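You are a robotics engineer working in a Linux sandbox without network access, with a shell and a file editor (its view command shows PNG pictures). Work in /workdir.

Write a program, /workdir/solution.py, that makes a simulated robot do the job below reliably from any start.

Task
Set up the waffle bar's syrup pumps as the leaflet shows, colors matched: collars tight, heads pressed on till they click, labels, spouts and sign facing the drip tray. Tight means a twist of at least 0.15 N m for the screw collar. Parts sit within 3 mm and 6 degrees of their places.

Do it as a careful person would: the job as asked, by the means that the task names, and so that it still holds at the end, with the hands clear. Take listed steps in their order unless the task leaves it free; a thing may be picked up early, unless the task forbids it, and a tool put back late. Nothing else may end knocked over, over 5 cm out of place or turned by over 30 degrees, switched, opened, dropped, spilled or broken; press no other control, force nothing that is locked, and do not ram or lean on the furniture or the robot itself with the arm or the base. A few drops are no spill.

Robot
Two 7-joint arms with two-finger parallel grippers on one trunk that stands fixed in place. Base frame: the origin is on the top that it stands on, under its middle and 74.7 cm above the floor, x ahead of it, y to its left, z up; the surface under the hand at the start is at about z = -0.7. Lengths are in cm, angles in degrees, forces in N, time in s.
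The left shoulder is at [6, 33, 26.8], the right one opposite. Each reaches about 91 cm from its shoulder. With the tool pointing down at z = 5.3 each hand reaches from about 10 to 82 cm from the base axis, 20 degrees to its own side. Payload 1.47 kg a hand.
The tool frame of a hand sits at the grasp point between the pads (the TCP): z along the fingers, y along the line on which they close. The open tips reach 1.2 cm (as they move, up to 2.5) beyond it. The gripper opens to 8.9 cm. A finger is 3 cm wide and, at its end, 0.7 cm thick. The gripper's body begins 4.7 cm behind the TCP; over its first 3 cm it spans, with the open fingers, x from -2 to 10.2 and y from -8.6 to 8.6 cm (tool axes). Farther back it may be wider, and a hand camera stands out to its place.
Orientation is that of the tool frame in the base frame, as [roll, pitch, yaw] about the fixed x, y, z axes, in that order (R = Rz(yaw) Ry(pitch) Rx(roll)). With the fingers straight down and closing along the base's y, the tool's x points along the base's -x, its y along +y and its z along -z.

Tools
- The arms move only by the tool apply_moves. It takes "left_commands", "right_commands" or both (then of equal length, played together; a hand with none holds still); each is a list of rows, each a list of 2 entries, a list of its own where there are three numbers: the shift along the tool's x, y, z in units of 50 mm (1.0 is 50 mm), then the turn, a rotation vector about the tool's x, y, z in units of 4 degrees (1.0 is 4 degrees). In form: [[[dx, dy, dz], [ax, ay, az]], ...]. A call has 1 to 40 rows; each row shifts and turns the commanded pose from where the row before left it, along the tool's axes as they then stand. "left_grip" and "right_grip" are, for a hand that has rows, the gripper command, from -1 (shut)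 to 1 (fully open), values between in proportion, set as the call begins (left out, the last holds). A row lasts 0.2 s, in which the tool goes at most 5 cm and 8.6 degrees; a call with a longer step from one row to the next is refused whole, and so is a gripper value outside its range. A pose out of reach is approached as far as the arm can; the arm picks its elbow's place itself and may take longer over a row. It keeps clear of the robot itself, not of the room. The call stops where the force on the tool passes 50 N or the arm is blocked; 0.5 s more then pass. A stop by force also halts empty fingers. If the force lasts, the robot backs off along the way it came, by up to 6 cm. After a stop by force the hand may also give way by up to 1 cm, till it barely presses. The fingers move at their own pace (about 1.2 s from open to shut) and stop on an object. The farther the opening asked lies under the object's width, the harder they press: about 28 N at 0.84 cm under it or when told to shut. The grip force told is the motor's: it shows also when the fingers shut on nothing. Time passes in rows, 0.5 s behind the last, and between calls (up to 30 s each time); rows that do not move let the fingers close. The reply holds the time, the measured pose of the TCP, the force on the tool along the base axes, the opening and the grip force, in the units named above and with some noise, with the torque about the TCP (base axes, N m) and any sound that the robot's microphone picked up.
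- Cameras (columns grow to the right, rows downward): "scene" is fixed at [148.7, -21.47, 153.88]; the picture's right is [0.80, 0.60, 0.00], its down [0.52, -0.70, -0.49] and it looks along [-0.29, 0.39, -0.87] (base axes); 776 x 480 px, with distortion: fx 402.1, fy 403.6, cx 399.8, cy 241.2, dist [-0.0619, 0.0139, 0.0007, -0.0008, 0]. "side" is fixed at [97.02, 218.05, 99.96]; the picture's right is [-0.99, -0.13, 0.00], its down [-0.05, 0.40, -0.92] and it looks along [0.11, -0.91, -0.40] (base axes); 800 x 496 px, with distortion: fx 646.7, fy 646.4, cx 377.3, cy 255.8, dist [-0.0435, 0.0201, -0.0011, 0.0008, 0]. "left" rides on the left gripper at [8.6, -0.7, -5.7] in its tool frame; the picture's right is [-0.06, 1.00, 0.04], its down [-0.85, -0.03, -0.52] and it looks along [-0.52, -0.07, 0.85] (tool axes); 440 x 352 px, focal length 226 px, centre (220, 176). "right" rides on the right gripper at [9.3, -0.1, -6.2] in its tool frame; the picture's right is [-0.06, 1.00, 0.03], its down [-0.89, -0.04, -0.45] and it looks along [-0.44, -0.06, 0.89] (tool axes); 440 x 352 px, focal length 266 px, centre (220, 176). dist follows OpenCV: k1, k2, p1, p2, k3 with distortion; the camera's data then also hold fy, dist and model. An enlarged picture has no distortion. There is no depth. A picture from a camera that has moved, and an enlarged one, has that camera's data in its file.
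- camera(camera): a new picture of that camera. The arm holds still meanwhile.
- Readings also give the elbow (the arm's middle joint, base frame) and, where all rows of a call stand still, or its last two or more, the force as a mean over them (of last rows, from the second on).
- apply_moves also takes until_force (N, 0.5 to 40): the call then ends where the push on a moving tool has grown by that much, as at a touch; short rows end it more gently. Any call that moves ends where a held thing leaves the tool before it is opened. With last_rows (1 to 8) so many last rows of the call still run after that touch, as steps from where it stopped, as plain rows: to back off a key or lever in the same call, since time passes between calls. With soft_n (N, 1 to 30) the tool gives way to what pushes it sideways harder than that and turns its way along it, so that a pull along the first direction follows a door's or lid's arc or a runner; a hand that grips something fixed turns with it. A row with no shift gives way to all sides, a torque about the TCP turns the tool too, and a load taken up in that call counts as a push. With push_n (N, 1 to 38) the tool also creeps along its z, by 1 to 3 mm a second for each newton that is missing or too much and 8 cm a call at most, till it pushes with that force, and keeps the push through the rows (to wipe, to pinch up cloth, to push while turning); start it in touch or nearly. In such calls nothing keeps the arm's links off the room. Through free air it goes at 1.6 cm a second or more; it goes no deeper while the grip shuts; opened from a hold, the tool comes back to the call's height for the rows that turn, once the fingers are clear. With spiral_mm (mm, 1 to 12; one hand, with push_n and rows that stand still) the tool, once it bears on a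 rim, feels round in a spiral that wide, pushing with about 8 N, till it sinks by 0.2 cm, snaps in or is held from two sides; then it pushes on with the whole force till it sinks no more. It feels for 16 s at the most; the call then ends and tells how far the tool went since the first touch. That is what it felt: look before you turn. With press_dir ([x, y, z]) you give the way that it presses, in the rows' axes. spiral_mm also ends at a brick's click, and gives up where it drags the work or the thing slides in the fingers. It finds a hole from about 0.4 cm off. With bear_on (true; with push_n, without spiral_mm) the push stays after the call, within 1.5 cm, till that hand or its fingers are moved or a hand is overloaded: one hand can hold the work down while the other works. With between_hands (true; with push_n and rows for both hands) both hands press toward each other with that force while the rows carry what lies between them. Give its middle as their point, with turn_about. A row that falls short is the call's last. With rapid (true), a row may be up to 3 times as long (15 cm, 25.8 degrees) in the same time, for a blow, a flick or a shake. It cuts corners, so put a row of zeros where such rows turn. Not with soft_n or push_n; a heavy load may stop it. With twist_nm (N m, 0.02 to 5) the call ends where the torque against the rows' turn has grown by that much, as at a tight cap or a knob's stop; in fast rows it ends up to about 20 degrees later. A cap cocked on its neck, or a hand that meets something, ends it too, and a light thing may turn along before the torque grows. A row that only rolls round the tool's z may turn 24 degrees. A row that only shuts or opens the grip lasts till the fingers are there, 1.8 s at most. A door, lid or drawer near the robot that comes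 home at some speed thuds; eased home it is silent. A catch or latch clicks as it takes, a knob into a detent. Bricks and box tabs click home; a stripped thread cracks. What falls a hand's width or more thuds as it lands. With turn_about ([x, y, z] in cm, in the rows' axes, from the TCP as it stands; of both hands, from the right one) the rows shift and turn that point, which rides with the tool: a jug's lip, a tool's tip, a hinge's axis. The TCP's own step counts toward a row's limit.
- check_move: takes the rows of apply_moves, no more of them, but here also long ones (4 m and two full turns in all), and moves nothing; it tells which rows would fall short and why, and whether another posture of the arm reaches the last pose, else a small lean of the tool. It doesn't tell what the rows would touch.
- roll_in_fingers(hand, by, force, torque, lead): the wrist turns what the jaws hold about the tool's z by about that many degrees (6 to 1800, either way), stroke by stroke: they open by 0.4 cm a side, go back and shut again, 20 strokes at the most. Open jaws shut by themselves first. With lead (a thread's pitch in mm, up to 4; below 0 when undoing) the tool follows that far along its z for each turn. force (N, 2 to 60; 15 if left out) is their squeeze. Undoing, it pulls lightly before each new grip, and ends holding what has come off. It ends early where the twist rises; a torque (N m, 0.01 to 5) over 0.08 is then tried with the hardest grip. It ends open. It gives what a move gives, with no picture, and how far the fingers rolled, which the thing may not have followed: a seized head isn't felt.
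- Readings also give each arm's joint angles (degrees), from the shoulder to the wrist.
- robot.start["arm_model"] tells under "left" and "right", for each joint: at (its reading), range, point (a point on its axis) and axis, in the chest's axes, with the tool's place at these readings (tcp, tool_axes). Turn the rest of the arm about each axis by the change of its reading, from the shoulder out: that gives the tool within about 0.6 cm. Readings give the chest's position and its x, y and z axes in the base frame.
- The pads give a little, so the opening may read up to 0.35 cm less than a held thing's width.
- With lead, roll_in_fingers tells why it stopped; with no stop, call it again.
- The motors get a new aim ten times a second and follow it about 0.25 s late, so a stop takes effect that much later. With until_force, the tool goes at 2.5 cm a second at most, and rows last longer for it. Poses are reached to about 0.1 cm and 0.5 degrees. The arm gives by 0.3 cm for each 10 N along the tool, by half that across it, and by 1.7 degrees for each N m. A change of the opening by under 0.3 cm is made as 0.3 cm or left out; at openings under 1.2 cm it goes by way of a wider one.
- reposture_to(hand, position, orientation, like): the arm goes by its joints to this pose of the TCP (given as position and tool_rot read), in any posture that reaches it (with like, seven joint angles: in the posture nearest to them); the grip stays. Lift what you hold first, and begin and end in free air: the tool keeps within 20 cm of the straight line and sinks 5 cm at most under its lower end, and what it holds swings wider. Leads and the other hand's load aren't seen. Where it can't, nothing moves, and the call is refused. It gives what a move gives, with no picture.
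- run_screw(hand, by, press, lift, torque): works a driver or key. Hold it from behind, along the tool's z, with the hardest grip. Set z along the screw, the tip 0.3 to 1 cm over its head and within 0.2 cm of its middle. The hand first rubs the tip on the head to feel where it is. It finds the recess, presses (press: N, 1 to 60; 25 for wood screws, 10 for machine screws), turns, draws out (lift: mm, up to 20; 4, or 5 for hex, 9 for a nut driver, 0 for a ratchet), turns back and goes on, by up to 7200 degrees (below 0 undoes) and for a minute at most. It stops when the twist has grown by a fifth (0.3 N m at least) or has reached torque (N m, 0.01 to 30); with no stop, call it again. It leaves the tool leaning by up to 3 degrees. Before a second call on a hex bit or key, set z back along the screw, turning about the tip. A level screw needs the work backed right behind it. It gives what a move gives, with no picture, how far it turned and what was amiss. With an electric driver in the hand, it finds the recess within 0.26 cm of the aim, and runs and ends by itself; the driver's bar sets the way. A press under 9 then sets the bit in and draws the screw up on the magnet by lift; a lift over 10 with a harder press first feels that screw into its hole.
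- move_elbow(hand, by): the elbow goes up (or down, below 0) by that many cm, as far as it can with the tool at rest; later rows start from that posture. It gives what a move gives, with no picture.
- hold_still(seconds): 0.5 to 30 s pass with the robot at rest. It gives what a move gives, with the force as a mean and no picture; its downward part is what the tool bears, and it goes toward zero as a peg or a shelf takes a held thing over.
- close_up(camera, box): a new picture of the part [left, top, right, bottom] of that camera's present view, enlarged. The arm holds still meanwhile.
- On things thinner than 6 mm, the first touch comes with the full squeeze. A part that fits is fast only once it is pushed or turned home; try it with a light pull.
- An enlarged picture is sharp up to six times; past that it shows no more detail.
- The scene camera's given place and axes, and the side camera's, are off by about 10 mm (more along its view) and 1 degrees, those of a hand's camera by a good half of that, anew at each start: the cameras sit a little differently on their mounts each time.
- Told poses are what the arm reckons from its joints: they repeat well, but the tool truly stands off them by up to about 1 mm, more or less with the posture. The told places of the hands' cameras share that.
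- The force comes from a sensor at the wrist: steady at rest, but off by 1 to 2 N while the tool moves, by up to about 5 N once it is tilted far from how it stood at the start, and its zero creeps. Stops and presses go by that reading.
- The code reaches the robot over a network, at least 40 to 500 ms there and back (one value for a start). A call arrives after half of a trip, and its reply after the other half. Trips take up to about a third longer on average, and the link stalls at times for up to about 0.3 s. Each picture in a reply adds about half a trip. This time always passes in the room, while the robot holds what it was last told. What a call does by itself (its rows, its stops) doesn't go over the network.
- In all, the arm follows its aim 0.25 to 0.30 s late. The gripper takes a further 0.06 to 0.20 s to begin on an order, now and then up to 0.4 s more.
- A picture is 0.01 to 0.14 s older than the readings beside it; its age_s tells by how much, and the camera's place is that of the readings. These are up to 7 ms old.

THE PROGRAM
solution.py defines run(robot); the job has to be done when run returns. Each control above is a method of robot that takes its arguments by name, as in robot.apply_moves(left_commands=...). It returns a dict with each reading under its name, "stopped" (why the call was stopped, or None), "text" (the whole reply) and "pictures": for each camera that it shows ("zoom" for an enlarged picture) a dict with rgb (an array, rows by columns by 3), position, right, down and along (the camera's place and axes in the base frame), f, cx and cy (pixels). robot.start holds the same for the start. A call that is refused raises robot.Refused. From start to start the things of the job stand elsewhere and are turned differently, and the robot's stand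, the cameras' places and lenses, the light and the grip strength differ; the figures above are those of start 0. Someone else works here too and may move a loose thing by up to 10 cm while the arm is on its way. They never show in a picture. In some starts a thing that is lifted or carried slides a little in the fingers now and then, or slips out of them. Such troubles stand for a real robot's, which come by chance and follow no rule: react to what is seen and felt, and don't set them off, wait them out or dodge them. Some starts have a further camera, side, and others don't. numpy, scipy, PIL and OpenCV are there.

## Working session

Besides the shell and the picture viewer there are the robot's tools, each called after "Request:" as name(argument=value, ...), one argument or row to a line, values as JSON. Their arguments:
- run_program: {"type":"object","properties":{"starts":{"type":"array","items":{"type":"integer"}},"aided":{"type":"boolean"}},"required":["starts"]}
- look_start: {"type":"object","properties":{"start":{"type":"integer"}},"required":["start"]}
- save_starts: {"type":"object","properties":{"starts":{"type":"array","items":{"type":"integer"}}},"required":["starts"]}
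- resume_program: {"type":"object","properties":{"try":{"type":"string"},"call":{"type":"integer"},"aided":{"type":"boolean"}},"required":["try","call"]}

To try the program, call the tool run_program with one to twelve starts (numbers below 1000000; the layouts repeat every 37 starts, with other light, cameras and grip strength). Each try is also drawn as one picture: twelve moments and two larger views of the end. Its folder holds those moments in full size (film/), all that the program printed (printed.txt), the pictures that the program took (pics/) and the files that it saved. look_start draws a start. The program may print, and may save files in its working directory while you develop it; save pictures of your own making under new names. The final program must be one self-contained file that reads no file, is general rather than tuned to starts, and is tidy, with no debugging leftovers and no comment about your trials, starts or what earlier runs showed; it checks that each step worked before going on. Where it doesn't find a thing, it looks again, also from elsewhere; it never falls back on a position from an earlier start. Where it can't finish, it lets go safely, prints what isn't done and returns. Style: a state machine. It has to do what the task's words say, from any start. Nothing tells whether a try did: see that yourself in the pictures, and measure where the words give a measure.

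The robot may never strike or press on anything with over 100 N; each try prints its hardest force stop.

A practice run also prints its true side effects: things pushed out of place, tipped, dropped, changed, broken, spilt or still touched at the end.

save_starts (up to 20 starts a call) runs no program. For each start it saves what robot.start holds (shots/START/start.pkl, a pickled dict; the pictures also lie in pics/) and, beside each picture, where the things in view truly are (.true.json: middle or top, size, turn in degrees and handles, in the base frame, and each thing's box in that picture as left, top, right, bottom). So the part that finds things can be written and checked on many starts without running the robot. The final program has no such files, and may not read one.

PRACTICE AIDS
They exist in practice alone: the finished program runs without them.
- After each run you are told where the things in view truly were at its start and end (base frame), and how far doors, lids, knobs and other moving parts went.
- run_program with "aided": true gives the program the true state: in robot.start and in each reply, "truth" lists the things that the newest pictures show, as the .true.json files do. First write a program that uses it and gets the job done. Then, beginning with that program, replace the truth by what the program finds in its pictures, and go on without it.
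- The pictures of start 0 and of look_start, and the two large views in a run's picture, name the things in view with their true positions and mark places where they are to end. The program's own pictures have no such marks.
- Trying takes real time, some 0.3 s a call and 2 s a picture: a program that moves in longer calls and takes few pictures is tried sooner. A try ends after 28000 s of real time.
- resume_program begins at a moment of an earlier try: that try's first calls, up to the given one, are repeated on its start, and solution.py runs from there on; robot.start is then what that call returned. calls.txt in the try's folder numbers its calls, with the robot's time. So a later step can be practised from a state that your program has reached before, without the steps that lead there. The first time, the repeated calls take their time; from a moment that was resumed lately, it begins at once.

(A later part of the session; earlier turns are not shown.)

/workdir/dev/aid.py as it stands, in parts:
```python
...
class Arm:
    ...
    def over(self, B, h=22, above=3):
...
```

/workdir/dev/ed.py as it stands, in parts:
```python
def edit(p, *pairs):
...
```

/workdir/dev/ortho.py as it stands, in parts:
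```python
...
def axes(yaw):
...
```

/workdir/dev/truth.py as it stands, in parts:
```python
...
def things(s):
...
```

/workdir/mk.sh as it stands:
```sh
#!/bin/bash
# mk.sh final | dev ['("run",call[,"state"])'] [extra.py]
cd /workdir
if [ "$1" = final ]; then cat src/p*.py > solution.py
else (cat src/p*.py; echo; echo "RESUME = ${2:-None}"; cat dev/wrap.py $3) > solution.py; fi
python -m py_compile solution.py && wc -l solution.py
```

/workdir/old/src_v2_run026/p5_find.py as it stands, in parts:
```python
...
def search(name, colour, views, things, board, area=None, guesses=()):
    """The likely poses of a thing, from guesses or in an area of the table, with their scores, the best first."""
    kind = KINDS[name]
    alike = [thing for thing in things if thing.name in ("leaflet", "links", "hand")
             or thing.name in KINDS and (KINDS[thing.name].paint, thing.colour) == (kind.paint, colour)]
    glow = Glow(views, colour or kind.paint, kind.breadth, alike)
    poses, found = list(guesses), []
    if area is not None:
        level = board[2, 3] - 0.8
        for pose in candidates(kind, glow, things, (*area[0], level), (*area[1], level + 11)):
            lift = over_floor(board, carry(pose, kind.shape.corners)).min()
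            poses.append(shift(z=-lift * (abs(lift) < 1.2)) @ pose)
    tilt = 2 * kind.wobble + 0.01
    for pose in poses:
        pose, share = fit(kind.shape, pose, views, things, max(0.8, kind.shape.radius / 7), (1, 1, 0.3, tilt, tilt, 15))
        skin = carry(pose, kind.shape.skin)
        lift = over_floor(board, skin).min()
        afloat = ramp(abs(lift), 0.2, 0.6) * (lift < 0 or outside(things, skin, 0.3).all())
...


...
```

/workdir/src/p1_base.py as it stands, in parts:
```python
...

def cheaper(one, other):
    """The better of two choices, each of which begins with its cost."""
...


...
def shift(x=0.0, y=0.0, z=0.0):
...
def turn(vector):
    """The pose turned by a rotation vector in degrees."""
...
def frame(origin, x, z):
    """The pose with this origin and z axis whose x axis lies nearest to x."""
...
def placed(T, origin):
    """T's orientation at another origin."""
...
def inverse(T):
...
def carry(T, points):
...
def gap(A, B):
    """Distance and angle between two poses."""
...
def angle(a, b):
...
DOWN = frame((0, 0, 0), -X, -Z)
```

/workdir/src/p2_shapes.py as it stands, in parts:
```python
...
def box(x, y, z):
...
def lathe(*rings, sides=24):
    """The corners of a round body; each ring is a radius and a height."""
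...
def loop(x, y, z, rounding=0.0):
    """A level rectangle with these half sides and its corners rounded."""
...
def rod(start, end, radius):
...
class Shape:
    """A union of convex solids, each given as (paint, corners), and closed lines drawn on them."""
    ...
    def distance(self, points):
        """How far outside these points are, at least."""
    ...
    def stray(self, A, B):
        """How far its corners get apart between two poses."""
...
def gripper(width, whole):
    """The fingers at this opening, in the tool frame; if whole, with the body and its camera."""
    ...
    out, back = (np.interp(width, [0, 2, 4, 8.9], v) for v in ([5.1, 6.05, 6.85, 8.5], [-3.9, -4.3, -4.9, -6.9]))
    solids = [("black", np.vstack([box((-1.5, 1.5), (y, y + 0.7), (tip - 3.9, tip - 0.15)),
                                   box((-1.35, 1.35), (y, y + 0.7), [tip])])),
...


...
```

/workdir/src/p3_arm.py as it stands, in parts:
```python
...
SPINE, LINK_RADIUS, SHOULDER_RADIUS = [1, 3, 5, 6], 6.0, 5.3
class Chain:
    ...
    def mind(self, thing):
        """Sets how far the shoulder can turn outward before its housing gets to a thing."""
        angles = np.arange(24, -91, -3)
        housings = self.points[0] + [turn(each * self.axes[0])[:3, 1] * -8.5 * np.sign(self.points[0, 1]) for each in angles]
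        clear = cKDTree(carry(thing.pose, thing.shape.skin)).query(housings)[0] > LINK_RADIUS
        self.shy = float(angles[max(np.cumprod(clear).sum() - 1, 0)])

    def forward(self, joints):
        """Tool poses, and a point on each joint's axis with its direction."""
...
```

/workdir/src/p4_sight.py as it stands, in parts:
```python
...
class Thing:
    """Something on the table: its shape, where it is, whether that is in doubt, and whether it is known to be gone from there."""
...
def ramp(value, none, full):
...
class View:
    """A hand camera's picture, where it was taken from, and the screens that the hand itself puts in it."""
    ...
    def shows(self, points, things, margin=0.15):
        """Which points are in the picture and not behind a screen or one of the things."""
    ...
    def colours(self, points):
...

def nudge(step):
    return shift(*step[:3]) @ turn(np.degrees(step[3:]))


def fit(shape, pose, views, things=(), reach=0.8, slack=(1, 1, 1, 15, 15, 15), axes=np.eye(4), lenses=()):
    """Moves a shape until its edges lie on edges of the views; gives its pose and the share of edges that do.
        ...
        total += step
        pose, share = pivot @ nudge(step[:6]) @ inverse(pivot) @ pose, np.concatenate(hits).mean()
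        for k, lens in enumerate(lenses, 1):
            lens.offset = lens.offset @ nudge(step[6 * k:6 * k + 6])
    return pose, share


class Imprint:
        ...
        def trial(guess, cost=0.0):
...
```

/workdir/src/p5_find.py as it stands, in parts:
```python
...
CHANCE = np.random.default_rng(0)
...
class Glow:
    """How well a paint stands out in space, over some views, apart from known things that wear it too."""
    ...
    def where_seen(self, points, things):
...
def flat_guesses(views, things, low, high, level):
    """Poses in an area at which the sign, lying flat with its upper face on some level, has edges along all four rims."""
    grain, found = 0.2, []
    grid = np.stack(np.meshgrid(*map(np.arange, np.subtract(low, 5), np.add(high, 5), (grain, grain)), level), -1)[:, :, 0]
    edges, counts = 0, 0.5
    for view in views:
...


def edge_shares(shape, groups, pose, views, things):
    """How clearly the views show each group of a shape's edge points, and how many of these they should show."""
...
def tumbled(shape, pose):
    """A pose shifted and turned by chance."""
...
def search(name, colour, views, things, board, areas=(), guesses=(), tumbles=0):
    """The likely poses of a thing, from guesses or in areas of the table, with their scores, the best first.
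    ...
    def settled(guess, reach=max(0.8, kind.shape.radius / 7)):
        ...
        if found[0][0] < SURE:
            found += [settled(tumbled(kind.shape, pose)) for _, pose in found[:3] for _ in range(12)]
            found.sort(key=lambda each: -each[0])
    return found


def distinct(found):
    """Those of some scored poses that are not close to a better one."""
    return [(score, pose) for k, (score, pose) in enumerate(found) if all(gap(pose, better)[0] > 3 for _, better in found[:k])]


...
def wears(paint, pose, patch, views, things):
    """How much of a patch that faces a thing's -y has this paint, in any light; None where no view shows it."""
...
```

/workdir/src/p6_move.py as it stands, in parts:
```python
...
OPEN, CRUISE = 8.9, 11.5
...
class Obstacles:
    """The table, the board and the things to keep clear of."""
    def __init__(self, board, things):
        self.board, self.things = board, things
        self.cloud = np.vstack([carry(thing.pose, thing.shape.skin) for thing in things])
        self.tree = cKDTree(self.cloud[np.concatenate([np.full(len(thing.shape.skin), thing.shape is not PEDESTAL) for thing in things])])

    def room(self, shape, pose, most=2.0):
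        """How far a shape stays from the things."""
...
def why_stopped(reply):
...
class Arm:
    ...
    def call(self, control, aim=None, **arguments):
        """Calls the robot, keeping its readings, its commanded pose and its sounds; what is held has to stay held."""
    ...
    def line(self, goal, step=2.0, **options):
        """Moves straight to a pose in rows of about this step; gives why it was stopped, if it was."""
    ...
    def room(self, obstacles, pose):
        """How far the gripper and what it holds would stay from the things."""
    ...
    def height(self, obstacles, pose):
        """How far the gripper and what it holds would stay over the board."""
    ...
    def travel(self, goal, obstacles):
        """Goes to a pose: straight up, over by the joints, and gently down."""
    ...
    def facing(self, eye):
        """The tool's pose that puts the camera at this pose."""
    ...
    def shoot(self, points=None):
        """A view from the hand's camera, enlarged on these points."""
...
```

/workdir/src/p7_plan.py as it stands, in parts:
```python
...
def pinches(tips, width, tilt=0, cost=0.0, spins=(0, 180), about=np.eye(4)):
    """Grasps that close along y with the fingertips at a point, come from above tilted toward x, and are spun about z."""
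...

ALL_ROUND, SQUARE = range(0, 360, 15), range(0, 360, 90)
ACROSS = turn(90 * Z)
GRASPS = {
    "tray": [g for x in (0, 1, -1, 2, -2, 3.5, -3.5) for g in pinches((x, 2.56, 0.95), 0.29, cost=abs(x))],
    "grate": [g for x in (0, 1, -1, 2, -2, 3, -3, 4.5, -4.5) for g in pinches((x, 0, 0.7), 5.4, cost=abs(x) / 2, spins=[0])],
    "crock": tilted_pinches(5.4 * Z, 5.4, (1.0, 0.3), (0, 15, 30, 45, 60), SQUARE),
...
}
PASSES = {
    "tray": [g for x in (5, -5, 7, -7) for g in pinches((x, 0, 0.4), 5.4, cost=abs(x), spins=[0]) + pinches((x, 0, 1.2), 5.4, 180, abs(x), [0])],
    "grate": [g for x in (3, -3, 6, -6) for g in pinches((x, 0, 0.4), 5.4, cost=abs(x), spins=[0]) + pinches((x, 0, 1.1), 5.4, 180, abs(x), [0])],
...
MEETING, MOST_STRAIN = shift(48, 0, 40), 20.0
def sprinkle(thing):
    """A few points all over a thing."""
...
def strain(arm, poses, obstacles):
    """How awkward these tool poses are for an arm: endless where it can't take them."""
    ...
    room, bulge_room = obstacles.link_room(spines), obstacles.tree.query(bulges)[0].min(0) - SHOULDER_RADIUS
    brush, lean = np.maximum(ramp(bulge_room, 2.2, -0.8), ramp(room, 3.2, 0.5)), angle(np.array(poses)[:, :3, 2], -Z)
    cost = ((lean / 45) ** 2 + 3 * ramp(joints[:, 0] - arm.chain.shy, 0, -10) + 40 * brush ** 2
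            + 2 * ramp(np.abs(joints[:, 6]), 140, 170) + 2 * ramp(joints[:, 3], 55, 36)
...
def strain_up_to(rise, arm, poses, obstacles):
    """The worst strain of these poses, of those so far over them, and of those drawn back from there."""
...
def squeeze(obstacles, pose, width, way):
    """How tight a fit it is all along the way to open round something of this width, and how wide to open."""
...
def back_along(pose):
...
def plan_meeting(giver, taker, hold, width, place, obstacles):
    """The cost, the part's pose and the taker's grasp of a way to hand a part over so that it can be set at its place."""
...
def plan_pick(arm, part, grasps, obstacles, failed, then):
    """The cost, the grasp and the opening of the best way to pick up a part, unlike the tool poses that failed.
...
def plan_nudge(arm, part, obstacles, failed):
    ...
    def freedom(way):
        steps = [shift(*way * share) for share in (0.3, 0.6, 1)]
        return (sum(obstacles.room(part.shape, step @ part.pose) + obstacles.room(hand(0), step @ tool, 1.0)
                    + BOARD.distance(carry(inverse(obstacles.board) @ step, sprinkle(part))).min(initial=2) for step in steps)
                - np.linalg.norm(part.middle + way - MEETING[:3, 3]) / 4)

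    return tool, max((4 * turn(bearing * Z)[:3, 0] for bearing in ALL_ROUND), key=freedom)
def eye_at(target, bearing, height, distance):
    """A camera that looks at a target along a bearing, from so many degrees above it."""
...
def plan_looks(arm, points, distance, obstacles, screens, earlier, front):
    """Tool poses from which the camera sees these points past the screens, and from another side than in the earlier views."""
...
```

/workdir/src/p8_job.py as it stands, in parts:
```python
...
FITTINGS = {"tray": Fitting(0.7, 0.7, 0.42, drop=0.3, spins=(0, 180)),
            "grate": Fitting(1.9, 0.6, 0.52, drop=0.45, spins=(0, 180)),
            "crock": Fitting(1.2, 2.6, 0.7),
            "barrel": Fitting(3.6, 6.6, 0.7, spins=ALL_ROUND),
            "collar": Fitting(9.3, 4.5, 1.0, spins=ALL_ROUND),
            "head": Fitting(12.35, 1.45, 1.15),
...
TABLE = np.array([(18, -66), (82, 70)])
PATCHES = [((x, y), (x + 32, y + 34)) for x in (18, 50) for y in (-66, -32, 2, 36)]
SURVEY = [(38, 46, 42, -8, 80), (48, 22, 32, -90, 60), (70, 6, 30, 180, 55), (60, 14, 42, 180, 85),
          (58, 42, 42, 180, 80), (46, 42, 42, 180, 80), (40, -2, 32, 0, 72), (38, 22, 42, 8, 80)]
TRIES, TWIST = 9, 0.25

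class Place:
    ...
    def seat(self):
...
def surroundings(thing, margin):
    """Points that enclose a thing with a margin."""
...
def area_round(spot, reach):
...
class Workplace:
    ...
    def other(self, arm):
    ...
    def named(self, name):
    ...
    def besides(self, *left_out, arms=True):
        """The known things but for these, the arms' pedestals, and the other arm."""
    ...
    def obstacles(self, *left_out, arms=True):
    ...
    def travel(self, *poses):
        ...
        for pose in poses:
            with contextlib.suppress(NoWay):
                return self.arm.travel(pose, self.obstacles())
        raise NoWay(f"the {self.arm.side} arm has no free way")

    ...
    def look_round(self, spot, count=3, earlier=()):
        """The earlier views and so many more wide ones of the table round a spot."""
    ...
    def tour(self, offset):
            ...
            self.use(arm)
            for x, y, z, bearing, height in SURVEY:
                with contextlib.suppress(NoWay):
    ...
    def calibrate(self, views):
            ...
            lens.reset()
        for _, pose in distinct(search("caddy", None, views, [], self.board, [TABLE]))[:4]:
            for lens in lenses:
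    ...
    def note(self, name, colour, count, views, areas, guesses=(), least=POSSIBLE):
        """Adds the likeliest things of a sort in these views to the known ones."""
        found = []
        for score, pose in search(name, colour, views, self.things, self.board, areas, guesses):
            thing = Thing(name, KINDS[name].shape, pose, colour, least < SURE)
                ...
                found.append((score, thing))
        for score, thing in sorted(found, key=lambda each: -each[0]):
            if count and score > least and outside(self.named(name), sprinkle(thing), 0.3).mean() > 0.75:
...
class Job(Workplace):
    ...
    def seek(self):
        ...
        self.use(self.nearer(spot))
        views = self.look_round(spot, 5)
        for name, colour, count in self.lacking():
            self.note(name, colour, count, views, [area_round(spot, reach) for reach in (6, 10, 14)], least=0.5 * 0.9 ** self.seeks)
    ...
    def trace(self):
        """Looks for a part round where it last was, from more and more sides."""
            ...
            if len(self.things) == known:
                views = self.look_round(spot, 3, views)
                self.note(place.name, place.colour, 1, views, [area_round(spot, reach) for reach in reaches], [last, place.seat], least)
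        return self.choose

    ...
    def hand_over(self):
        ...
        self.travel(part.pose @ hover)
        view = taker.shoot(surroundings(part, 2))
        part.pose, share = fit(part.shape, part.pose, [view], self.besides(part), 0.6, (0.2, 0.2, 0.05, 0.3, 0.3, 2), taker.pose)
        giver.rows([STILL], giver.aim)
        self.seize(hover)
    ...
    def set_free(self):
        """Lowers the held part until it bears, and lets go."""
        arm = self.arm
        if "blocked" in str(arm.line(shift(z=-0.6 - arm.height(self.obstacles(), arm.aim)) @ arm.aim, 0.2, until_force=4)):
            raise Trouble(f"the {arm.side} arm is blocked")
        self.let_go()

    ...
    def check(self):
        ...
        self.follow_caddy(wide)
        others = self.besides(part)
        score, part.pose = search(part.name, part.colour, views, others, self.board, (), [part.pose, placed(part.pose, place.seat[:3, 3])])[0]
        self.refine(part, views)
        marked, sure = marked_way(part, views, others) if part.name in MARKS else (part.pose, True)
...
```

```bash
cd /workdir && sed -n 1,111p src/p2_shapes.py; ./mk.sh final; wc solution.py; awk 'length>140' solution.py | wc -l; awk 'length>120' solution.py | wc -l; python -m pyflakes solution.py 2>&1 | head; grep -n "open(\|pickle\|truth\|print(" solution.py
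```

```text
# ------------------------------------------------------------------ shapes

def box(x, y, z):
    return np.array(list(itertools.product(x, y, z)), float)


def lathe(*rings, sides=24):
    """The corners of a round body; each ring is a radius and a height."""
    a = np.arange(sides) * 2 * np.pi / sides
    return np.vstack([np.column_stack([r * np.cos(a), r * np.sin(a), np.full(sides, z)]) for r, z in rings])


def loop(x, y, z, rounding=0.0):
    """A level rectangle with these half sides and its corners rounded."""
    a = np.radians([0, 30, 60, 90] if rounding else [0])
    quarter = np.column_stack([x - rounding + rounding * np.cos(a), y - rounding + rounding * np.sin(a)])
    flat = np.vstack([quarter, quarter[::-1] * [-1, 1], -quarter, quarter[::-1] * [1, -1]])
    return np.column_stack([flat, np.full(len(flat), z)])


def rod(start, end, radius):
    start, end = np.array(start, float), np.array(end, float)
    return carry(frame(start, X, end - start), lathe((radius, 0), (radius, np.linalg.norm(end - start)), sides=12))


def dots(starts, ends, grain):
    """Evenly spread points on line segments, and the segment of each."""
    reached = np.concatenate([[0], np.cumsum(np.linalg.norm(ends - starts, axis=1))])
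    at = np.interp(np.arange(grain / 2, reached[-1], grain), reached, np.arange(len(reached)))
    which = at.astype(int)
    return starts[which] + (at - which)[:, None] * (ends - starts)[which], which


class Shape:
    """A union of convex solids, each given as (paint, corners), and closed lines drawn on them."""

    def __init__(self, solids, lines=(), grain=0.25):
        planes, edges, skin, paints = [], [], [], []
        for paint, corners in solids:
            hull = ConvexHull(corners)
            planes.append(np.unique(hull.equations.round(6), axis=0))
            normals = hull.equations[:, :3]
            for i, k in itertools.product(range(len(normals)), range(3)):
                j = hull.neighbors[i, k]
                if i < j and paint != "vague" and normals[i] @ normals[j] < 0.9999:
                    edges.append([*corners[np.delete(hull.simplices[i], k)], normals[i], normals[j]])
            skin.append(self.cover(corners[hull.simplices], 1.3 * grain))
            paints += [paint] * len(skin[-1])
        for line in lines:
            edges += [[a, b, Z, -Z] for a, b in zip(line, np.roll(line, 1, axis=0))]
        edges = np.array(edges)
        self.planes = np.vstack(planes)
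        self.firsts = np.cumsum([0] + [len(p) for p in planes[:-1]])
        self.solids = [corners for _, corners in solids]
        self.corners = np.vstack(self.solids)
        self.middle = (self.corners.min(0) + self.corners.max(0)) / 2
        self.radius = np.linalg.norm(self.corners - self.middle, axis=1).max()
        self.points, which = dots(edges[:, 0], edges[:, 1], grain)
        self.tangents, self.faces = unit(edges[which, 1] - edges[which, 0]), edges[which, 2:]
        self.sharp = angle(self.faces[:, 0], self.faces[:, 1]) > 35
        outer = self.distance(np.vstack(skin)) > -0.01
        self.skin, self.paints = np.vstack(skin)[outer], np.array(paints)[outer]

    @staticmethod
    def cover(triangles, grain):
        """Points about a grain apart on these triangles."""
        area = np.linalg.norm(np.cross(triangles[:, 1] - triangles[:, 0], triangles[:, 2] - triangles[:, 0]), axis=1)
        chance = np.random.default_rng(0)
        which = chance.choice(len(area), int(4 * area.sum() / grain ** 2) + 20, p=area / area.sum())
        points = np.einsum("nk,nkd->nd", chance.dirichlet([0.6] * 3, len(which)), triangles[which])
        points = np.vstack([triangles.reshape(-1, 3), points])
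        return points[np.unique(np.floor(points / grain), axis=0, return_index=True)[1]]

    def traced(self, points, tangents):
        """A copy that has only these edge points, and hides none of them."""
        trace = copy.copy(self)
        trace.points, trace.tangents, trace.planes = points, tangents, self.planes + [0, 0, 0, self.radius]
        trace.faces, trace.sharp = np.tile([Z, -Z], (len(points), 1, 1)), np.ones(len(points), bool)
        return trace

    def distance(self, points):
        """How far outside these points are, at least."""
        heights = self.planes[:, :3] @ points.T + self.planes[:, 3:]
        return np.maximum.reduceat(heights, self.firsts).min(0)

    def stray(self, A, B):
        """How far its corners get apart between two poses."""
        return np.linalg.norm(carry(A, self.corners) - carry(B, self.corners), axis=1).max()

    def hides(self, points, eye, margin):
        """Which points the shape, grown by the margin, hides from the eye."""
        near = self.planes[:, :3] @ points.T + self.planes[:, 3:] - margin
        far = (self.planes[:, :3] @ eye + self.planes[:, 3] - margin)[:, None]
        crossing = near / (near - far + 1e-12)
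        enter = np.maximum.reduceat(np.where(near > 0, np.where(far > 0, 2, crossing), 0), self.firsts)
        leave = np.minimum.reduceat(np.where((near < 0) & (far > 0), crossing, 1), self.firsts)
        return (enter < leave).any(0)


def reach_of_tips(width):
    """How far the fingertips stand beyond the TCP at this opening."""
    return np.sqrt(5.2 ** 2 - (width / 2 - 1) ** 2) - 2.8


@functools.lru_cache(maxsize=None)
def gripper(width, whole):
    """The fingers at this opening, in the tool frame; if whole, with the body and its camera."""
    tip, y = reach_of_tips(width), width / 2 + 0.06
    out, back = (np.interp(width, [0, 2, 4, 8.9], v) for v in ([5.1, 6.05, 6.85, 8.5], [-3.9, -4.3, -4.9, -6.9]))
1907 solution.py
  1907  12533 102114 solution.py
7
91
python3.13: No module named pyflakes
1501:                print(f"{self.place.title if self.place else 'survey'}: {trouble}")
1507:        print(f"Not done: {', '.join(missing)}." if missing else "The syrup pumps are set up.")
1706:        arm.imprint = Imprint(part.shape, arm.hold, arm.shoot(surroundings(part, 1.5)))
```

```bash
cd /workdir && python - <<'E'
import ast,collections,re
s=open('solution.py').read(); t=ast.parse(s)
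loads=collections.Counter(); stores=collections.Counter()
for n in ast.walk(t):
    if isinstance(n,ast.Name): (loads if isinstance(n.ctx,ast.Load) else stores)[n.id]+=1
    elif isinstance(n,ast.Attribute): (loads if isinstance(n.ctx,ast.Load) else stores)[n.attr]+=1
    elif isinstance(n,(ast.FunctionDef,ast.ClassDef)): stores[n.name]+=1
    elif isinstance(n,ast.arg): stores[n.arg]+=1
print([k for k in stores if not loads[k]])
for f in ast.walk(t):
    if isinstance(f,ast.FunctionDef):
        l={n.id for n in ast.walk(f) if isinstance(n,ast.Name) and isinstance(n.ctx,ast.Load)}
        st={n.id for n in ast.walk(f) if isinstance(n,ast.Name) and isinstance(n.ctx,ast.Store)}|{a.arg for a in f.args.args}
        if st-l-{'_','self'}: print(f.name,st-l-{'_','self'})
E
grep -n "paints" dev/*.py | cut -c1-150; awk 'length>135{print FILENAME":"FNR": "length}' src/*.py
```

```text
['__call__', '_']
hand_over {'share'}
dev/fake.py:85:            paints = dict(caddy=['brown']*2, holders=['wood']*4, leaflet=['white'], tray=['vague'], grate=['vague']*2, sign=['wood'], c
dev/fake.py:86:            for so, pa in zip(t.shape.solids, paints):
src/p3_arm.py:45: 136
src/p4_sight.py:200: 138
src/p5_find.py:141: 140
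src/p5_find.py:216: 138
src/p6_move.py:17: 138
src/p6_move.py:31: 136
src/p6_move.py:139: 137
src/p6_move.py:200: 136
src/p7_plan.py:49: 145
src/p7_plan.py:50: 146
src/p7_plan.py:130: 137
src/p7_plan.py:134: 145
src/p7_plan.py:138: 154
src/p8_job.py:163: 136
src/p8_job.py:259: 148
src/p8_job.py:311: 137
src/p8_job.py:328: 141
src/p8_job.py:399: 136
src/p8_job.py:549: 136
src/p8_job.py:605: 140
src/p8_job.py:652: 142
```

```bash
cd /workdir && sed -n 150,160p src/p2_shapes.py; grep -n '"vague"' src/p[3-8]*.py | cut -c1-170; sed -n 80,92p dev/fake.py | cut -c1-330; awk 'length>135' src/*.py
```

```text
CROCK = Shape([("cream", np.vstack([loop(2.68, 2.68, z, 0.6) for z in (0, 6.6)])),
               ("colour", np.vstack([loop(2.68, 2.68, 6.6, 0.6), loop(2.68, 2.68, 6.75, 0.6), loop(1.98, 1.98, 7.42, 0.6)])),
               ("cream", lathe((1.4, 7.42), (1.4, 9)))], [lathe((0.84, 9))], grain=0.3)
BARREL = Shape([("white", lathe((0.3, 0), (0.3, 2.75), sides=12)), ("white", lathe((0.3, 2.75), (0.8, 3.6), (0.8, 6.6))),
                ("white", lathe((1.35, 6.6), (1.35, 6.88))), ("white", lathe((0.7, 6.88), (0.7, 8.75))),
                ("steel", lathe((0.36, 8.75), (0.36, 10.2), sides=12))], grain=0.2)
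COLLAR = Shape([("black", lathe((1.87, 0), (1.87, 1.56)))], [lathe((0.74, 1.56)), lathe((1.56, 0))], grain=0.2)
HEAD = Shape([("colour", lathe((0.9, 0), (0.9, 1.45))), ("colour", lathe((1.37, 1.45), (1.37, 2.45))),
              ("colour", rod((0, -1.2, 1.96), (0, -4.65, 1.96), 0.33)), ("colour", rod((0, -4.5, 1.96), (0, -5.1, 1.22), 0.32))],
             grain=0.2)
src/p6_move.py:69:        links = Shape([("vague", rod(a, b, LINK_RADIUS)) for a, b in zip(spine, spine[1:])], [spine], grain=2.5)
        for x in range(-38, 44, 10):
            for y in (-28, -11): poly(carry(self.cp, np.array([(x,y,0),(min(x+10,44),y,0),(min(x+10,44),y+17,0),(x,y+17,0)], float)), (225,200,150), Z)
        for t in self.T + [Thing('fingers', gripper(round(self.w[k],1), False), self.pose[k]) for k in self.pose]:
            q = carry(inverse(C), t.middle)
            if q[2] > t.shape.radius + 1 and (abs(c + f*q[:2]/q[2] - [220,176]) > np.array([220,176]) + 1.5*f*t.shape.radius/q[2]).any(): continue
            paints = dict(caddy=['brown']*2, holders=['wood']*4, leaflet=['white'], tray=['vague'], grate=['vague']*2, sign=['wood'], crock=['cream',t.colour,'cream'], barrel=['white']*4+['steel'], collar=['black'], head=[t.colour]*4, fingers=['black']*8)[t.name]
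            for so, pa in zip(t.shape.solids, paints):
                if id(so) not in self.hulls:
                    h = ConvexHull(so); fs = []
                    for e in np.unique(h.equations.round(5), axis=0):
                        P = so[abs(so @ e[:3] + e[3]) < 2e-3]; F = frame(P.mean(0), [.3,.5,.7], e[:3]); l = carry(inverse(F), P); fs.append((P[np.argsort(np.arctan2(l[:,1], l[:,0]))], e[:3]))
                    self.hulls[id(so)] = fs
                for P, n in self.hulls[id(so)]: poly(carry(t.pose, P), RGB[pa], t.pose[:3,:3] @ n)
        """Elbow-up postures for these tool poses, which of them get there, points along their links, and where the upper arm bulges."""
            points = points + places[range(len(which)), votes.argmax(1), None] * ways / np.sum(ways ** 2, 1, keepdims=True) @ pose[:3, :3]
    return max(pose, pose @ shift(*2 * COLLAR.middle) @ turn(180 * X), key=lambda way: edge_shares(COLLAR, inner, way, views, things)[0][1])
    return pose @ shift(slips[np.argmax(np.interp(slips[:, None, None] + SLITS[:, None] + (-0.15, 0, 0.15), along, stripes).sum((1, 2)))])
        self.tree = cKDTree(self.cloud[np.concatenate([np.full(len(thing.shape.skin), thing.shape is not PEDESTAL) for thing in things])])
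        beads = np.stack([spines[:, k] * (1 - share) + spines[:, k + 1] * share for k in range(3) for share in np.linspace(0.16, 1, 7)])
        poses, points, _ = self.chain.forward(np.linspace(start, end, int(np.abs((end - start) * [3, 3, 2, 3, 2, 2, 1]).max() / 10) + 2))
        picture = self.call("close_up", self.aim, camera=self.side, box=[round(float(v), 2) for v in (*low, *high)])["pictures"]["zoom"]
    "tray": [g for x in (5, -5, 7, -7) for g in pinches((x, 0, 0.4), 5.4, cost=abs(x), spins=[0]) + pinches((x, 0, 1.2), 5.4, 180, abs(x), [0])],
    "grate": [g for x in (3, -3, 6, -6) for g in pinches((x, 0, 0.4), 5.4, cost=abs(x), spins=[0]) + pinches((x, 0, 1.1), 5.4, 180, abs(x), [0])],
    givers = Obstacles(np.eye(4), [Thing("hand", hand(width + play, whole), inverse(hold)) for play, whole in ((0, False), (1.2, True))])
    turns = [turn(yaw * Z) @ frame((0, 0, 0), X, taker.outward * Y) @ turn((spin + 7) * Z) for yaw in (-25, 0, 25) for spin in range(0, 360, 30)]
            poses = [MEETING @ each @ inverse(frame(take.pose[:3, 3], hold[1, :3] + 0.1 * hold[0, :3], hold[2, :3] - take.pose[:3, 2])) for each in turns]
                    self.travel(arm.facing(eye_at((x, (y + offset) * arm.outward, z), (bearing + 2 * offset) * arm.outward, height, 0)))
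        poses = [pose for _, pose in distinct(search("caddy", None, views, others, self.board, areas, [caddy.pose]))[:4]] if areas else [caddy.pose]
        behind = [self.board @ shift(x, y, -0.8) @ turn(spin * Z) for x, y, spin in box(range(-10, 11, 4), range(17, 27, 3), (-6, 0, 6))]
            shares = [{colour: wears(colour, caddy.pose, patch, views, self.besides(caddy)) or 0 for colour in COLOURS} for patch in patches]
                self.note(place.name, place.colour, 1, views, [area_round(spot, reach) for reach in reaches], [last, place.seat], least)
            costs = cramps + strain_up_to(CRUISE, arm, tools, obstacles) + [9 * ramp(arm.room(obstacles, each), 2, 1) for each in tools]
            reply = arm.call("roll_in_fingers", hand=arm.side, by=by, force=15, torque=TWIST if by > 0 else 3 * TWIST, lead=3 * np.sign(by))
        score, part.pose = search(part.name, part.colour, views, others, self.board, (), [part.pose, placed(part.pose, place.seat[:3, 3])])[0]
```

```bash
cd /workdir && cp -r src old/src_v2_ctx13b && cp runs/000_fake9/trace.txt tmp/fake9_before.txt; cp runs/000_fake10/trace.txt tmp/fake10_before.txt; python -c "import black" 2>&1; python -c "import yapf" 2>&1; awk 'length>120 && length<=135 {print FILENAME":"FNR":"$0}' src/*.py | sed 's#src/p##; s#_[a-z]*.py##'
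```

```text
Traceback (most recent call last):
  File "<string>", line 1, in <module>
    import black
ModuleNotFoundError: No module named 'black'
Traceback (most recent call last):
  File "<string>", line 1, in <module>
    import yapf
ModuleNotFoundError: No module named 'yapf'
2:142:LEAFLET = Shape([("white", np.vstack([box((-21, 21), (-9.65, 9.65), (0, 0.57)), box((-21, 21), (5.3, 6.3), [26.5])]))], grain=1.0)
2:147:GRATE = Shape([("vague", box((-12, 12), (-2.7, 2.7), (0.6, 1.34))), ("vague", box((-11.6, 11.6), (-2.3, 2.3), (0, 0.6)))],
2:151:               ("colour", np.vstack([loop(2.68, 2.68, 6.6, 0.6), loop(2.68, 2.68, 6.75, 0.6), loop(1.98, 1.98, 7.42, 0.6)])),
2:153:BARREL = Shape([("white", lathe((0.3, 0), (0.3, 2.75), sides=12)), ("white", lathe((0.3, 2.75), (0.8, 3.6), (0.8, 6.6))),
2:158:              ("colour", rod((0, -1.2, 1.96), (0, -4.65, 1.96), 0.33)), ("colour", rod((0, -4.5, 1.96), (0, -5.1, 1.22), 0.32))],
3:27:        housings = self.points[0] + [turn(each * self.axes[0])[:3, 1] * -8.5 * np.sign(self.points[0, 1]) for each in angles]
4:6:    """Something on the table: its shape, where it is, whether that is in doubt, and whether it is known to be gone from there."""
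4:102:        """A picture of where a paint stands out in patches under so many cm wide, beside one of what the things leave free."""
4:137:        steep, askew = (np.linalg.norm(right * way[:, :1, None] + down * way[:, 1:, None], axis=2) for way in (across, along))
4:166:                    moved, looked = (np.hstack([ways @ about[:3, :3], np.cross(points - about[:3, 3], ways) @ about[:3, :3]])
4:168:                    found.append((np.hstack([moved * (seen is shape)] + [-looked * (lens is view.lens) for lens in lenses]), *edges))
4:206:        """How the part has moved in the tool's axes since it was last seen, if it has; it stays between the fingertips."""
4:218:        best = min(trials + [trial(shift(z=-drop) @ was, 0.05) for drop in np.arange(1.2, 3.7, 0.4)], key=lambda each: each[0])
4:219:        _, pose, share = min([best] + [trial(best[1] @ turn(spin * Z), 0.03) for spin in self.spins], key=lambda each: each[0])
5:8:    It is told by its shape and by a paint, which it wears in patches under some breadth: between two heights and on its label.
5:45:        sums = sum(sample(image, view.project(points[view.shows(points, things, -0.02)])[0]).sum(0) for view, image in self.maps)
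5:83:        if len(peers) < 36 / len(kind.rests) and len(near) < 2 and all(np.trace(turns[k].T @ turns[i]) < 2.7 for k in near):
5:91:        moved = np.repeat(places + turns @ centre, tries, 0) + 1.2 * grain * steps[..., :3].reshape(-1, 3) - tried @ centre
5:95:    return [frame(places[i], turns[i, :, 0], turns[i, :, 2]) for i in np.argsort(-scores) if scores[i] > 0.4 * scores.max()]
5:99:    """Poses in an area at which the sign, lying flat with its upper face on some level, has edges along all four rims."""
5:101:    grid = np.stack(np.meshgrid(*map(np.arange, np.subtract(low, 5), np.add(high, 5), (grain, grain)), level), -1)[:, :, 0]
5:114:        found.append((scores.max(), shift(*grid.reshape(-1, 3)[scores.argmax()]) @ turn(spin * Z) @ turn(90 * X) @ shift(0, -0.4, -5)))
5:125:            _, places, strengths, _ = view.edges(carry(pose, shape.points[which]), shape.tangents[which] @ pose[:3, :3].T, 0.2)
5:160:    return middle @ shift(*CHANCE.normal((0, 0, 0.3), 0.6)) @ turn(CHANCE.normal(0, 50 / shape.radius, 3)) @ inverse(middle) @ pose
5:172:    glow, level, tilt = Glow(views, colour or kind.paint, kind.breadth, alike), board[2, 3] - 0.8, 2 * kind.wobble + 0.01
5:183:            proof = glow.where_seen(carry(pose, kind.spots), things + [Thing(name, kind.shape, pose)] * (name == "crock"))
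5:184:        witnessed = ramp(sum(view.shows(skin[::len(skin) // 50], []).mean() for view in views), 0.5, 2.5) if areas else 1
5:193:            found += [settled(guess) for rise in (0.8, 1.6, 2.4) for guess in flat_guesses(views, things, low, high, level + rise)]
5:204:    return [(score, pose) for k, (score, pose) in enumerate(found) if all(gap(pose, better)[0] > 3 for _, better in found[:k])]
5:236:    shares = [[wears(part.colour or "slate", part.pose @ way, patch, views, things) for patch in patches] for way in ways]
6:80:            if "left the tool" in str(why_stopped(reply)) or self.width < max(self.held_width - 1.1, self.held_width * 0.4):
6:104:            stopped = why_stopped(self.call("reposture_to", pose, hand=self.side, position=list(pose[:3, 3]), like=list(posture),
6:105:                                            orientation=list(Rotation.from_matrix(pose[:3, :3]).as_euler("xyz", degrees=True))))
6:145:        """The lowest way to a pose from some level up: the poses and postures to swing through between rising and sinking."""
6:146:        bends = [shift(x, y * self.outward, 36) @ turn(spin * Z) @ DOWN for x, y in ((48, 30), (54, 5)) for spin in (180, 90, -90)]
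6:153:        pairs = sorted(((a, b) for a in usable for b in usable if a < count <= b < 2 * count and a + b - count >= level),
7:6:    """A way to hold a part: the tool's pose in the part's frame, the width between the pads, and how poor a hold it is."""
7:13:    """Grasps that close along y with the fingertips at a point, come from above tilted toward x, and are spun about z."""
7:36:    "grate": [g for x in (0, 1, -1, 2, -2, 3, -3, 4.5, -4.5) for g in pinches((x, 0, 0.7), 5.4, cost=abs(x) / 2, spins=[0])],
7:64:            + [g for z in (0.5, 2.5, 5, 7.5, 9.5) for g in tilted_pinches(z * Z, 5.6, (0.2, -0.1), (80, 90, 100), (0, 180), ACROSS)],
7:89:    return strain(arm, poses + raised + [shift(z=-3) @ pose @ shift(z=-6) for pose in raised], obstacles).reshape(3, -1).max(0)
7:98:                room = min([obstacles.room(hand(width), pose)] + [obstacles.room(hand(width + play), step @ pose) for step in way])
7:129:    """The cost, the part's pose and the taker's grasp of a way to hand a part over so that it can be set at its place."""
7:158:    costs += [3 * sum(gap(tool, miss)[0] < 1 and abs(tool[:3, 1] @ miss[:3, 1]) > 0.9 for miss in failed) for tool in tools]
7:161:            tight, opening = squeeze(obstacles, tools[i], grasps[i].width, back_along(tools[i]) + [shift(z=2), shift(z=5)])
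7:170:    """The nearest pose behind a grasp, in the part's frame, down to which the hand can come past the part and other things."""
7:173:    return max(hovers, key=lambda hover: min(0.3, *(arm.room(obstacles, shift(z=up) @ part.pose @ hover) for up in (0, 3))))
7:177:    """A tool pose with the shut fingertips on top of a part, and the way along which to drag it clear of other things."""
7:189:                    + BOARD.distance(carry(inverse(obstacles.board) @ step, sprinkle(part))).min(initial=2) for step in steps)
7:201:    """Tool poses from which the camera sees these points past the screens, and from another side than in the earlier views."""
7:207:    costs = 0.5 * strain(arm, tools, obstacles) + np.linalg.norm(places, axis=1) / 7 + 1.5 * ramp(angle(places, Z), 45, 10)
8:24:         *((name, colour, 1) for name in ("head", "crock") for colour in COLOURS), ("collar", None, 3), ("barrel", None, 3)]
8:94:        return ([thing for thing in self.things if thing not in left_out] + (self.other(self.arm).body() if arms else [])
8:124:        return spots, np.linalg.norm(spots - near, axis=1) / 20 + 4 * ramp(obstacles.tree.query(spots + 2 * Z)[0], 11, 4)
8:140:        self.travel(*plan_looks(self.arm, points, distance, self.obstacles(), self.besides(subject, self.arm.held), earlier, front))
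8:187:            colours = np.vstack([view.colours(wood[view.shows(wood, self.things)]) for view in views if view.lens is lens])
8:201:            score *= 0.6 ** sum(np.linalg.norm(ghost.middle - thing.middle) < 2.5 for ghost in self.ghosts if ghost.name == name)
8:211:        racks = {"barrel": [self.board @ shift(*tube) @ shift(z=0.3) for tube in TUBES], "sign": [self.board @ shift(*STAND)]}
8:231:        part.pose = frame(pose[:3, 3], part.pose[:3, 0], pose[:3, 2]) if FITTINGS[part.name].spins is ALL_ROUND else pose
8:234:        """Looks closely at a part from several sides, twice if it lies off the middle; one that isn't there is forgotten."""
8:260:        pose, share = max((fit(CADDY, shift(z=self.board[2, 3] - pose[2, 3]) @ pose, views, others, 0.8, (1, 1, 0.001, 0.01, 0.01, 3))
8:354:            self.note(name, colour, count, views, [area_round(spot, reach) for reach in (6, 10, 14)], least=0.5 * 0.9 ** self.seeks)
8:364:        self.place = place = min((each for each in waiting if each.name == waiting[0].name), key=lambda each: each.tries // 3)
8:368:        loose = [thing for thing in self.things if (thing.name, thing.colour) == (place.name, place.colour) and thing not in taken]
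8:403:        """Chooses the arm and the grasp: to set the part in, else to lay it down handier, else to hand it over, else to shift it."""
8:424:                yield laying, [(plan_pick(setter, each, GRASPS[part.name], obstacles, [], setting)[0], each.pose) for each in spare]
8:521:        cost, pose, self.grasp = plan_meeting(giver, taker, giver.hold, giver.held_width, self.place, self.obstacles(arms=False))
8:530:        part.pose, share = fit(part.shape, part.pose, [view], self.besides(part), 0.6, (0.2, 0.2, 0.05, 0.3, 0.3, 2), taker.pose)
8:559:        if "blocked" in str(arm.line(shift(z=-0.6 - arm.height(self.obstacles(), arm.aim)) @ arm.aim, 0.2, until_force=4)):
8:668:            pose, share = fit(place.part.shape, place.part.pose, views, self.besides(place.part), 0.6, (0.2, 0.2, 0.2, 1, 1, 5))
```

```bash
cd /workdir && cat > tmp/e1.py <<'E'
from dev.ed import *
P='src/p2_shapes.py'
edit(P,
'''    """A union of convex solids, each given as (paint, corners), and closed lines drawn on them."""

    def __init__(self, solids, lines=(), grain=0.25):
        planes, edges, skin, paints = [], [], [], []
        for paint, corners in solids:
''','''    """A union of convex solids, each given by its corners, and closed lines drawn on them.

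    The vague solids take up room too, but their edges are not looked for in pictures.
    """

    def __init__(self, solids=(), vague=(), lines=(), grain=0.25):
        self.solids, planes, edges, skin = [*solids, *vague], [], [], []
        for number, corners in enumerate(self.solids):
''',
'''paint != "vague" and''','''number < len(solids) and''',
'''            paints += [paint] * len(skin[-1])
''','',
'''        self.solids = [corners for _, corners in solids]
''','',
'''        outer = self.distance(np.vstack(skin)) > -0.01
        self.skin, self.paints = np.vstack(skin)[outer], np.array(paints)[outer]
''','''        skin = np.vstack(skin)
        self.skin = skin[self.distance(skin) > -0.01]
''')
s=open(P).read()
a=s.index('    solids = [("black", np.vstack([box((-1.5')
s=s[:a]+'''    finger = [np.vstack([box((-1.5, 1.5), (y, y + 0.7), (tip - 3.9, tip - 0.15)),
                         box((-1.35, 1.35), (y, y + 0.7), [tip])]),
              box((-0.8, 0.8), (y + 0.6, y + 1.27), (tip - 3.9, tip - 0.85))]
    linkage = [box((-1.4, 1.4), (y + 0.1, y + 1.6), (tip - 5.2, tip - 3.9)),
               np.vstack([box((-0.7, 0.7), (y + 0.3, y + 1.7), [tip - 4.3]),
                          box((-0.7, 0.7), [out], (back, back - 1)), box((-0.7, 0.7), (1, 5), [-9])])]
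    body = [np.vstack([box((-2.6, 2.6), (-5, 5), [-4.7]), box((-3.9, 3.9), (-5, 5), (-14, -20))]),
            box((6.9, 11.3), (-2.3, 2.3), (-10.3, -5.9)),
            np.vstack([box((7, 9), (-1, 1), [-8]), box((2, 4.5), (-1, 1), [-13])]),
            box((-5.8, -3), (-2.5, 2.5), (-12, -8.2))]
    fingers, linkages = (one + [corners * [1, -1, 1] for corners in one] for one in (finger, linkage))
    return Shape(fingers, linkages + body, grain=1.0) if whole else Shape(fingers, linkages, grain=0.3)


def hand(width, whole=True):
    return gripper(round(max(float(width), 0.0), 1), whole)


# In the caddy's frame x runs along the row of pockets, and the drip tray lies toward -y.
COLOURS = ("red", "orange", "blue")
POCKETS, SLOT, RECESS, GRATE_SEAT = (-8.5, 0.0, 8.5), (16.75, 0.0), (0.0, -7.92), (0.0, -8.07)
STAND, TUBES = (-31.5, 0.55, 0.4), [(x, 0.45, 0) for x in (24.5, 31.0, 37.5)]

CADDY = Shape([box((-13, 20.5), (-4, 4), (0, 3.8)), box((-13, 13), (-11.7, -3.9), (0, 1.38))], grain=0.6,
              lines=[*(loop(2.82, 2.82, 3.8) + [x, 0, 0] for x in POCKETS),
                     loop(2.9, 0.5, 3.8) + [*SLOT, 0], loop(12.15, 2.83, 1.38) + [*RECESS, 0]])
BOARD = Shape([box((-38, 44), (-28, 6), (-4, 0))], grain=1.0)
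HOLDERS = Shape([*(lathe((1.65, 0), (1.65, 6.55)) + tube for tube in TUBES),
                 box((-35.4, -27.6), (-0.9, 2.0), (0, 1.65))], grain=0.3)
PEDESTAL = Shape(vague=[lathe((7, -27), (7, 2), sides=12)], lines=[loop(1, 1, 0)], grain=1.5)
LEAFLET = Shape([np.vstack([box((-21, 21), (-9.65, 9.65), (0, 0.57)), box((-21, 21), (5.3, 6.3), [26.5])])], grain=1.0)

TRAY = Shape(vague=[np.vstack([loop(12, 2.69, z, 0.46) for z in (0, 1.74)])],
             lines=[loop(12, 2.69, 1.75, 0.46), loop(11.73, 2.42, 1.78, 0.2)], grain=0.4)
SLITS = np.linspace(-11.04, 11.04, 24)
GRATE = Shape(vague=[box((-12, 12), (-2.7, 2.7), (0.6, 1.34)), box((-11.6, 11.6), (-2.3, 2.3), (0, 0.6))],
              lines=[loop(11.98, 2.66, 1.35), *(loop(0.2, 1.7, 1.35, 0.19) + [x, 0, 0] for x in SLITS)], grain=0.4)
SIGN = Shape([box((-2.8, 2.8), (-0.4, 0.4), (0, 10))], grain=0.3)
CROCK = Shape([np.vstack([loop(2.68, 2.68, z, 0.6) for z in (0, 6.6)]),
               np.vstack([loop(2.68, 2.68, 6.6, 0.6), loop(2.68, 2.68, 6.75, 0.6), loop(1.98, 1.98, 7.42, 0.6)]),
               lathe((1.4, 7.42), (1.4, 9))], lines=[lathe((0.84, 9))], grain=0.3)
BARREL = Shape([lathe((0.3, 0), (0.3, 2.75), sides=12), lathe((0.3, 2.75), (0.8, 3.6), (0.8, 6.6)),
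                lathe((1.35, 6.6), (1.35, 6.88)), lathe((0.7, 6.88), (0.7, 8.75)),
                lathe((0.36, 8.75), (0.36, 10.2), sides=12)], grain=0.2)
COLLAR = Shape([lathe((1.87, 0), (1.87, 1.56))], lines=[lathe((0.74, 1.56)), lathe((1.56, 0))], grain=0.2)
HEAD = Shape([lathe((0.9, 0), (0.9, 1.45)), lathe((1.37, 1.45), (1.37, 2.45)),
              rod((0, -1.2, 1.96), (0, -4.65, 1.96), 0.33), rod((0, -4.5, 1.96), (0, -5.1, 1.22), 0.32)], grain=0.2)
'''
open(P,'w').write(s)

edit('src/p1_base.py','''def cheaper(one''','''def leading(entry):
    """The cost or the score with which an entry begins."""
    return entry[0]


def cheaper(one''')

edit('src/p3_arm.py',
'''        angles = np.arange(24, -91, -3)
        housings = self.points[0] + [turn(each * self.axes[0])[:3, 1] * -8.5 * np.sign(self.points[0, 1]) for each in angles]
''','''        angles, inward = np.arange(24, -91, -3), -8.5 * np.sign(self.points[0, 1])
        housings = self.points[0] + [turn(each * self.axes[0])[:3, 1] * inward for each in angles]
''',
'''"""Elbow-up postures for these tool poses, which of them get there, points along their links, and where the upper arm bulges."""''',
'''"""Elbow-up postures for tool poses, which of them get there, and points in their links and upper arm bulges."""''')

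edit('src/p4_sight.py',
'''"""Something on the table: its shape, where it is, whether that is in doubt, and whether it is known to be gone from there."""''',
'''"""Something on the table: its shape, where it is, whether that is in doubt, and whether it is known to be gone."""''',
'''"""A picture of where a paint stands out in patches under so many cm wide, beside one of what the things leave free."""''',
'''"""Pictures of where a paint stands out in patches under so many cm wide, and of what things leave free."""''',
'''        steep, askew = (np.linalg.norm(right * way[:, :1, None] + down * way[:, 1:, None], axis=2) for way in (across, along))
''','''        steep, askew = (np.linalg.norm(right * way[:, :1, None] + down * way[:, 1:, None], axis=2)
                        for way in (across, along))
''',
'''                    moved, looked = (np.hstack([ways @ about[:3, :3], np.cross(points - about[:3, 3], ways) @ about[:3, :3]])
                                     for about in (pivot, view.pose))
                    found.append((np.hstack([moved * (seen is shape)] + [-looked * (lens is view.lens) for lens in lenses]), *edges))
''','''                    moved, looked = leverage(points, ways, pivot) * (seen is shape), -leverage(points, ways, view.pose)
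                    found.append((np.hstack([moved] + [looked * (lens is view.lens) for lens in lenses]), *edges))
''',
'''def nudge(step):
''','''def leverage(points, ways, about):
    """How far points move along their ways for small shifts along a frame's axes and turns about them."""
    return np.hstack([ways @ about[:3, :3], np.cross(points - about[:3, 3], ways) @ about[:3, :3]])


def small_move(step):
''',
'''pivot @ nudge(step[:6])''','''pivot @ small_move(step[:6])''',
'''lens.offset @ nudge(step''','''lens.offset @ small_move(step''',
'''            points = points + places[range(len(which)), votes.argmax(1), None] * ways / np.sum(ways ** 2, 1, keepdims=True) @ pose[:3, :3]
''','''            offsets = places[range(len(which)), votes.argmax(1), None]
            points = points + offsets * ways / np.sum(ways ** 2, 1, keepdims=True) @ pose[:3, :3]
''',
'''"""How the part has moved in the tool's axes since it was last seen, if it has; it stays between the fingertips."""''',
'''"""How the part has moved in the tool's axes since it was last seen, if it has; it stays between the tips."""''',
'''        best = min(trials + [trial(shift(z=-drop) @ was, 0.05) for drop in np.arange(1.2, 3.7, 0.4)], key=lambda each: each[0])
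        _, pose, share = min([best] + [trial(best[1] @ turn(spin * Z), 0.03) for spin in self.spins], key=lambda each: each[0])
''','''        best = min(trials + [trial(shift(z=-drop) @ was, 0.05) for drop in np.arange(1.2, 3.7, 0.4)], key=leading)
        _, pose, share = min([best] + [trial(best[1] @ turn(spin * Z), 0.03) for spin in self.spins], key=leading)
''')

edit('src/p5_find.py',
'''    It is told by its shape and by a paint, which it wears in patches under some breadth: between two heights and on its label.
    Par is what it scores when in plain sight. It may lie in any of the rests, give or take the wobble.
''','''    It is told by its shape and by a paint, which it wears in patches under some breadth: between two heights and on
    its label. Par is what it scores when in plain sight. It may lie in any of the rests, give or take the wobble.
''',
'''.sum(0) for view, image in self.maps)
        return max''','''.sum(0)
                   for view, image in self.maps)
        return max''',
'''        if len(peers) < 36 / len(kind.rests) and len(near) < 2 and all(np.trace(turns[k].T @ turns[i]) < 2.7 for k in near):
''','''        novel = len(near) < 2 and all(np.trace(turns[k].T @ turns[i]) < 2.7 for k in near)
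        if novel and len(peers) < 36 / len(kind.rests):
''',
'''        moved = np.repeat(places + turns @ centre, tries, 0) + 1.2 * grain * steps[..., :3].reshape(-1, 3) - tried @ centre
''','''        slip = 1.2 * grain * steps[..., :3].reshape(-1, 3)
        moved = np.repeat(places + turns @ centre, tries, 0) + slip - tried @ centre
''',
'''    return [frame(places[i], turns[i, :, 0], turns[i, :, 2]) for i in np.argsort(-scores) if scores[i] > 0.4 * scores.max()]
''','''    return [frame(places[i], turns[i, :, 0], turns[i, :, 2])
            for i in np.argsort(-scores) if scores[i] > 0.4 * scores.max()]
''',
'''"""Poses in an area at which the sign, lying flat with its upper face on some level, has edges along all four rims."""''',
'''"""Poses in an area at which the sign, lying flat with its upper face on some level, has edges along all rims."""''',
'''    grain, found = 0.2, []
    grid = np.stack(np.meshgrid(*map(np.arange, np.subtract(low, 5), np.add(high, 5), (grain, grain)), level), -1)[:, :, 0]
''','''    grain, found, low, high = 0.2, [], np.subtract(low, 5), np.add(high, 5)
    grid = np.stack(np.meshgrid(*map(np.arange, low, high, (grain, grain)), level), -1)[:, :, 0]
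''',
'''        found.append((scores.max(), shift(*grid.reshape(-1, 3)[scores.argmax()]) @ turn(spin * Z) @ turn(90 * X) @ shift(0, -0.4, -5)))
    return [pose for _, pose in distinct(sorted(found, key=lambda each: -each[0]))[:3]]
''','''        spot = grid.reshape(-1, 3)[scores.argmax()]
        found.append((scores.max(), shift(*spot) @ turn(spin * Z) @ turn(90 * X) @ shift(0, -0.4, -5)))
    return distinct(best_first(found))[:3]
''',
'''            _, places, strengths, _ = view.edges(carry(pose, shape.points[which]), shape.tangents[which] @ pose[:3, :3].T, 0.2)
''','''            points, tangents = carry(pose, shape.points[which]), shape.tangents[which] @ pose[:3, :3].T
            _, places, strengths, _ = view.edges(points, tangents, 0.2)
''',
'''    return max(pose, pose @ shift(*2 * COLLAR.middle) @ turn(180 * X), key=lambda way: edge_shares(COLLAR, inner, way, views, things)[0][1])
''','''    flipped = pose @ shift(*2 * COLLAR.middle) @ turn(180 * X)
    return max(pose, flipped, key=lambda way: edge_shares(COLLAR, inner, way, views, things)[0][1])
''',
'''    return middle @ shift(*CHANCE.normal((0, 0, 0.3), 0.6)) @ turn(CHANCE.normal(0, 50 / shape.radius, 3)) @ inverse(middle) @ pose
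''','''    slip, twist = CHANCE.normal((0, 0, 0.3), 0.6), CHANCE.normal(0, 50 / shape.radius, 3)
    return middle @ shift(*slip) @ turn(twist) @ inverse(middle) @ pose
''',
'''    glow, level, tilt = Glow(views, colour or kind.paint, kind.breadth, alike), board[2, 3] - 0.8, 2 * kind.wobble + 0.01
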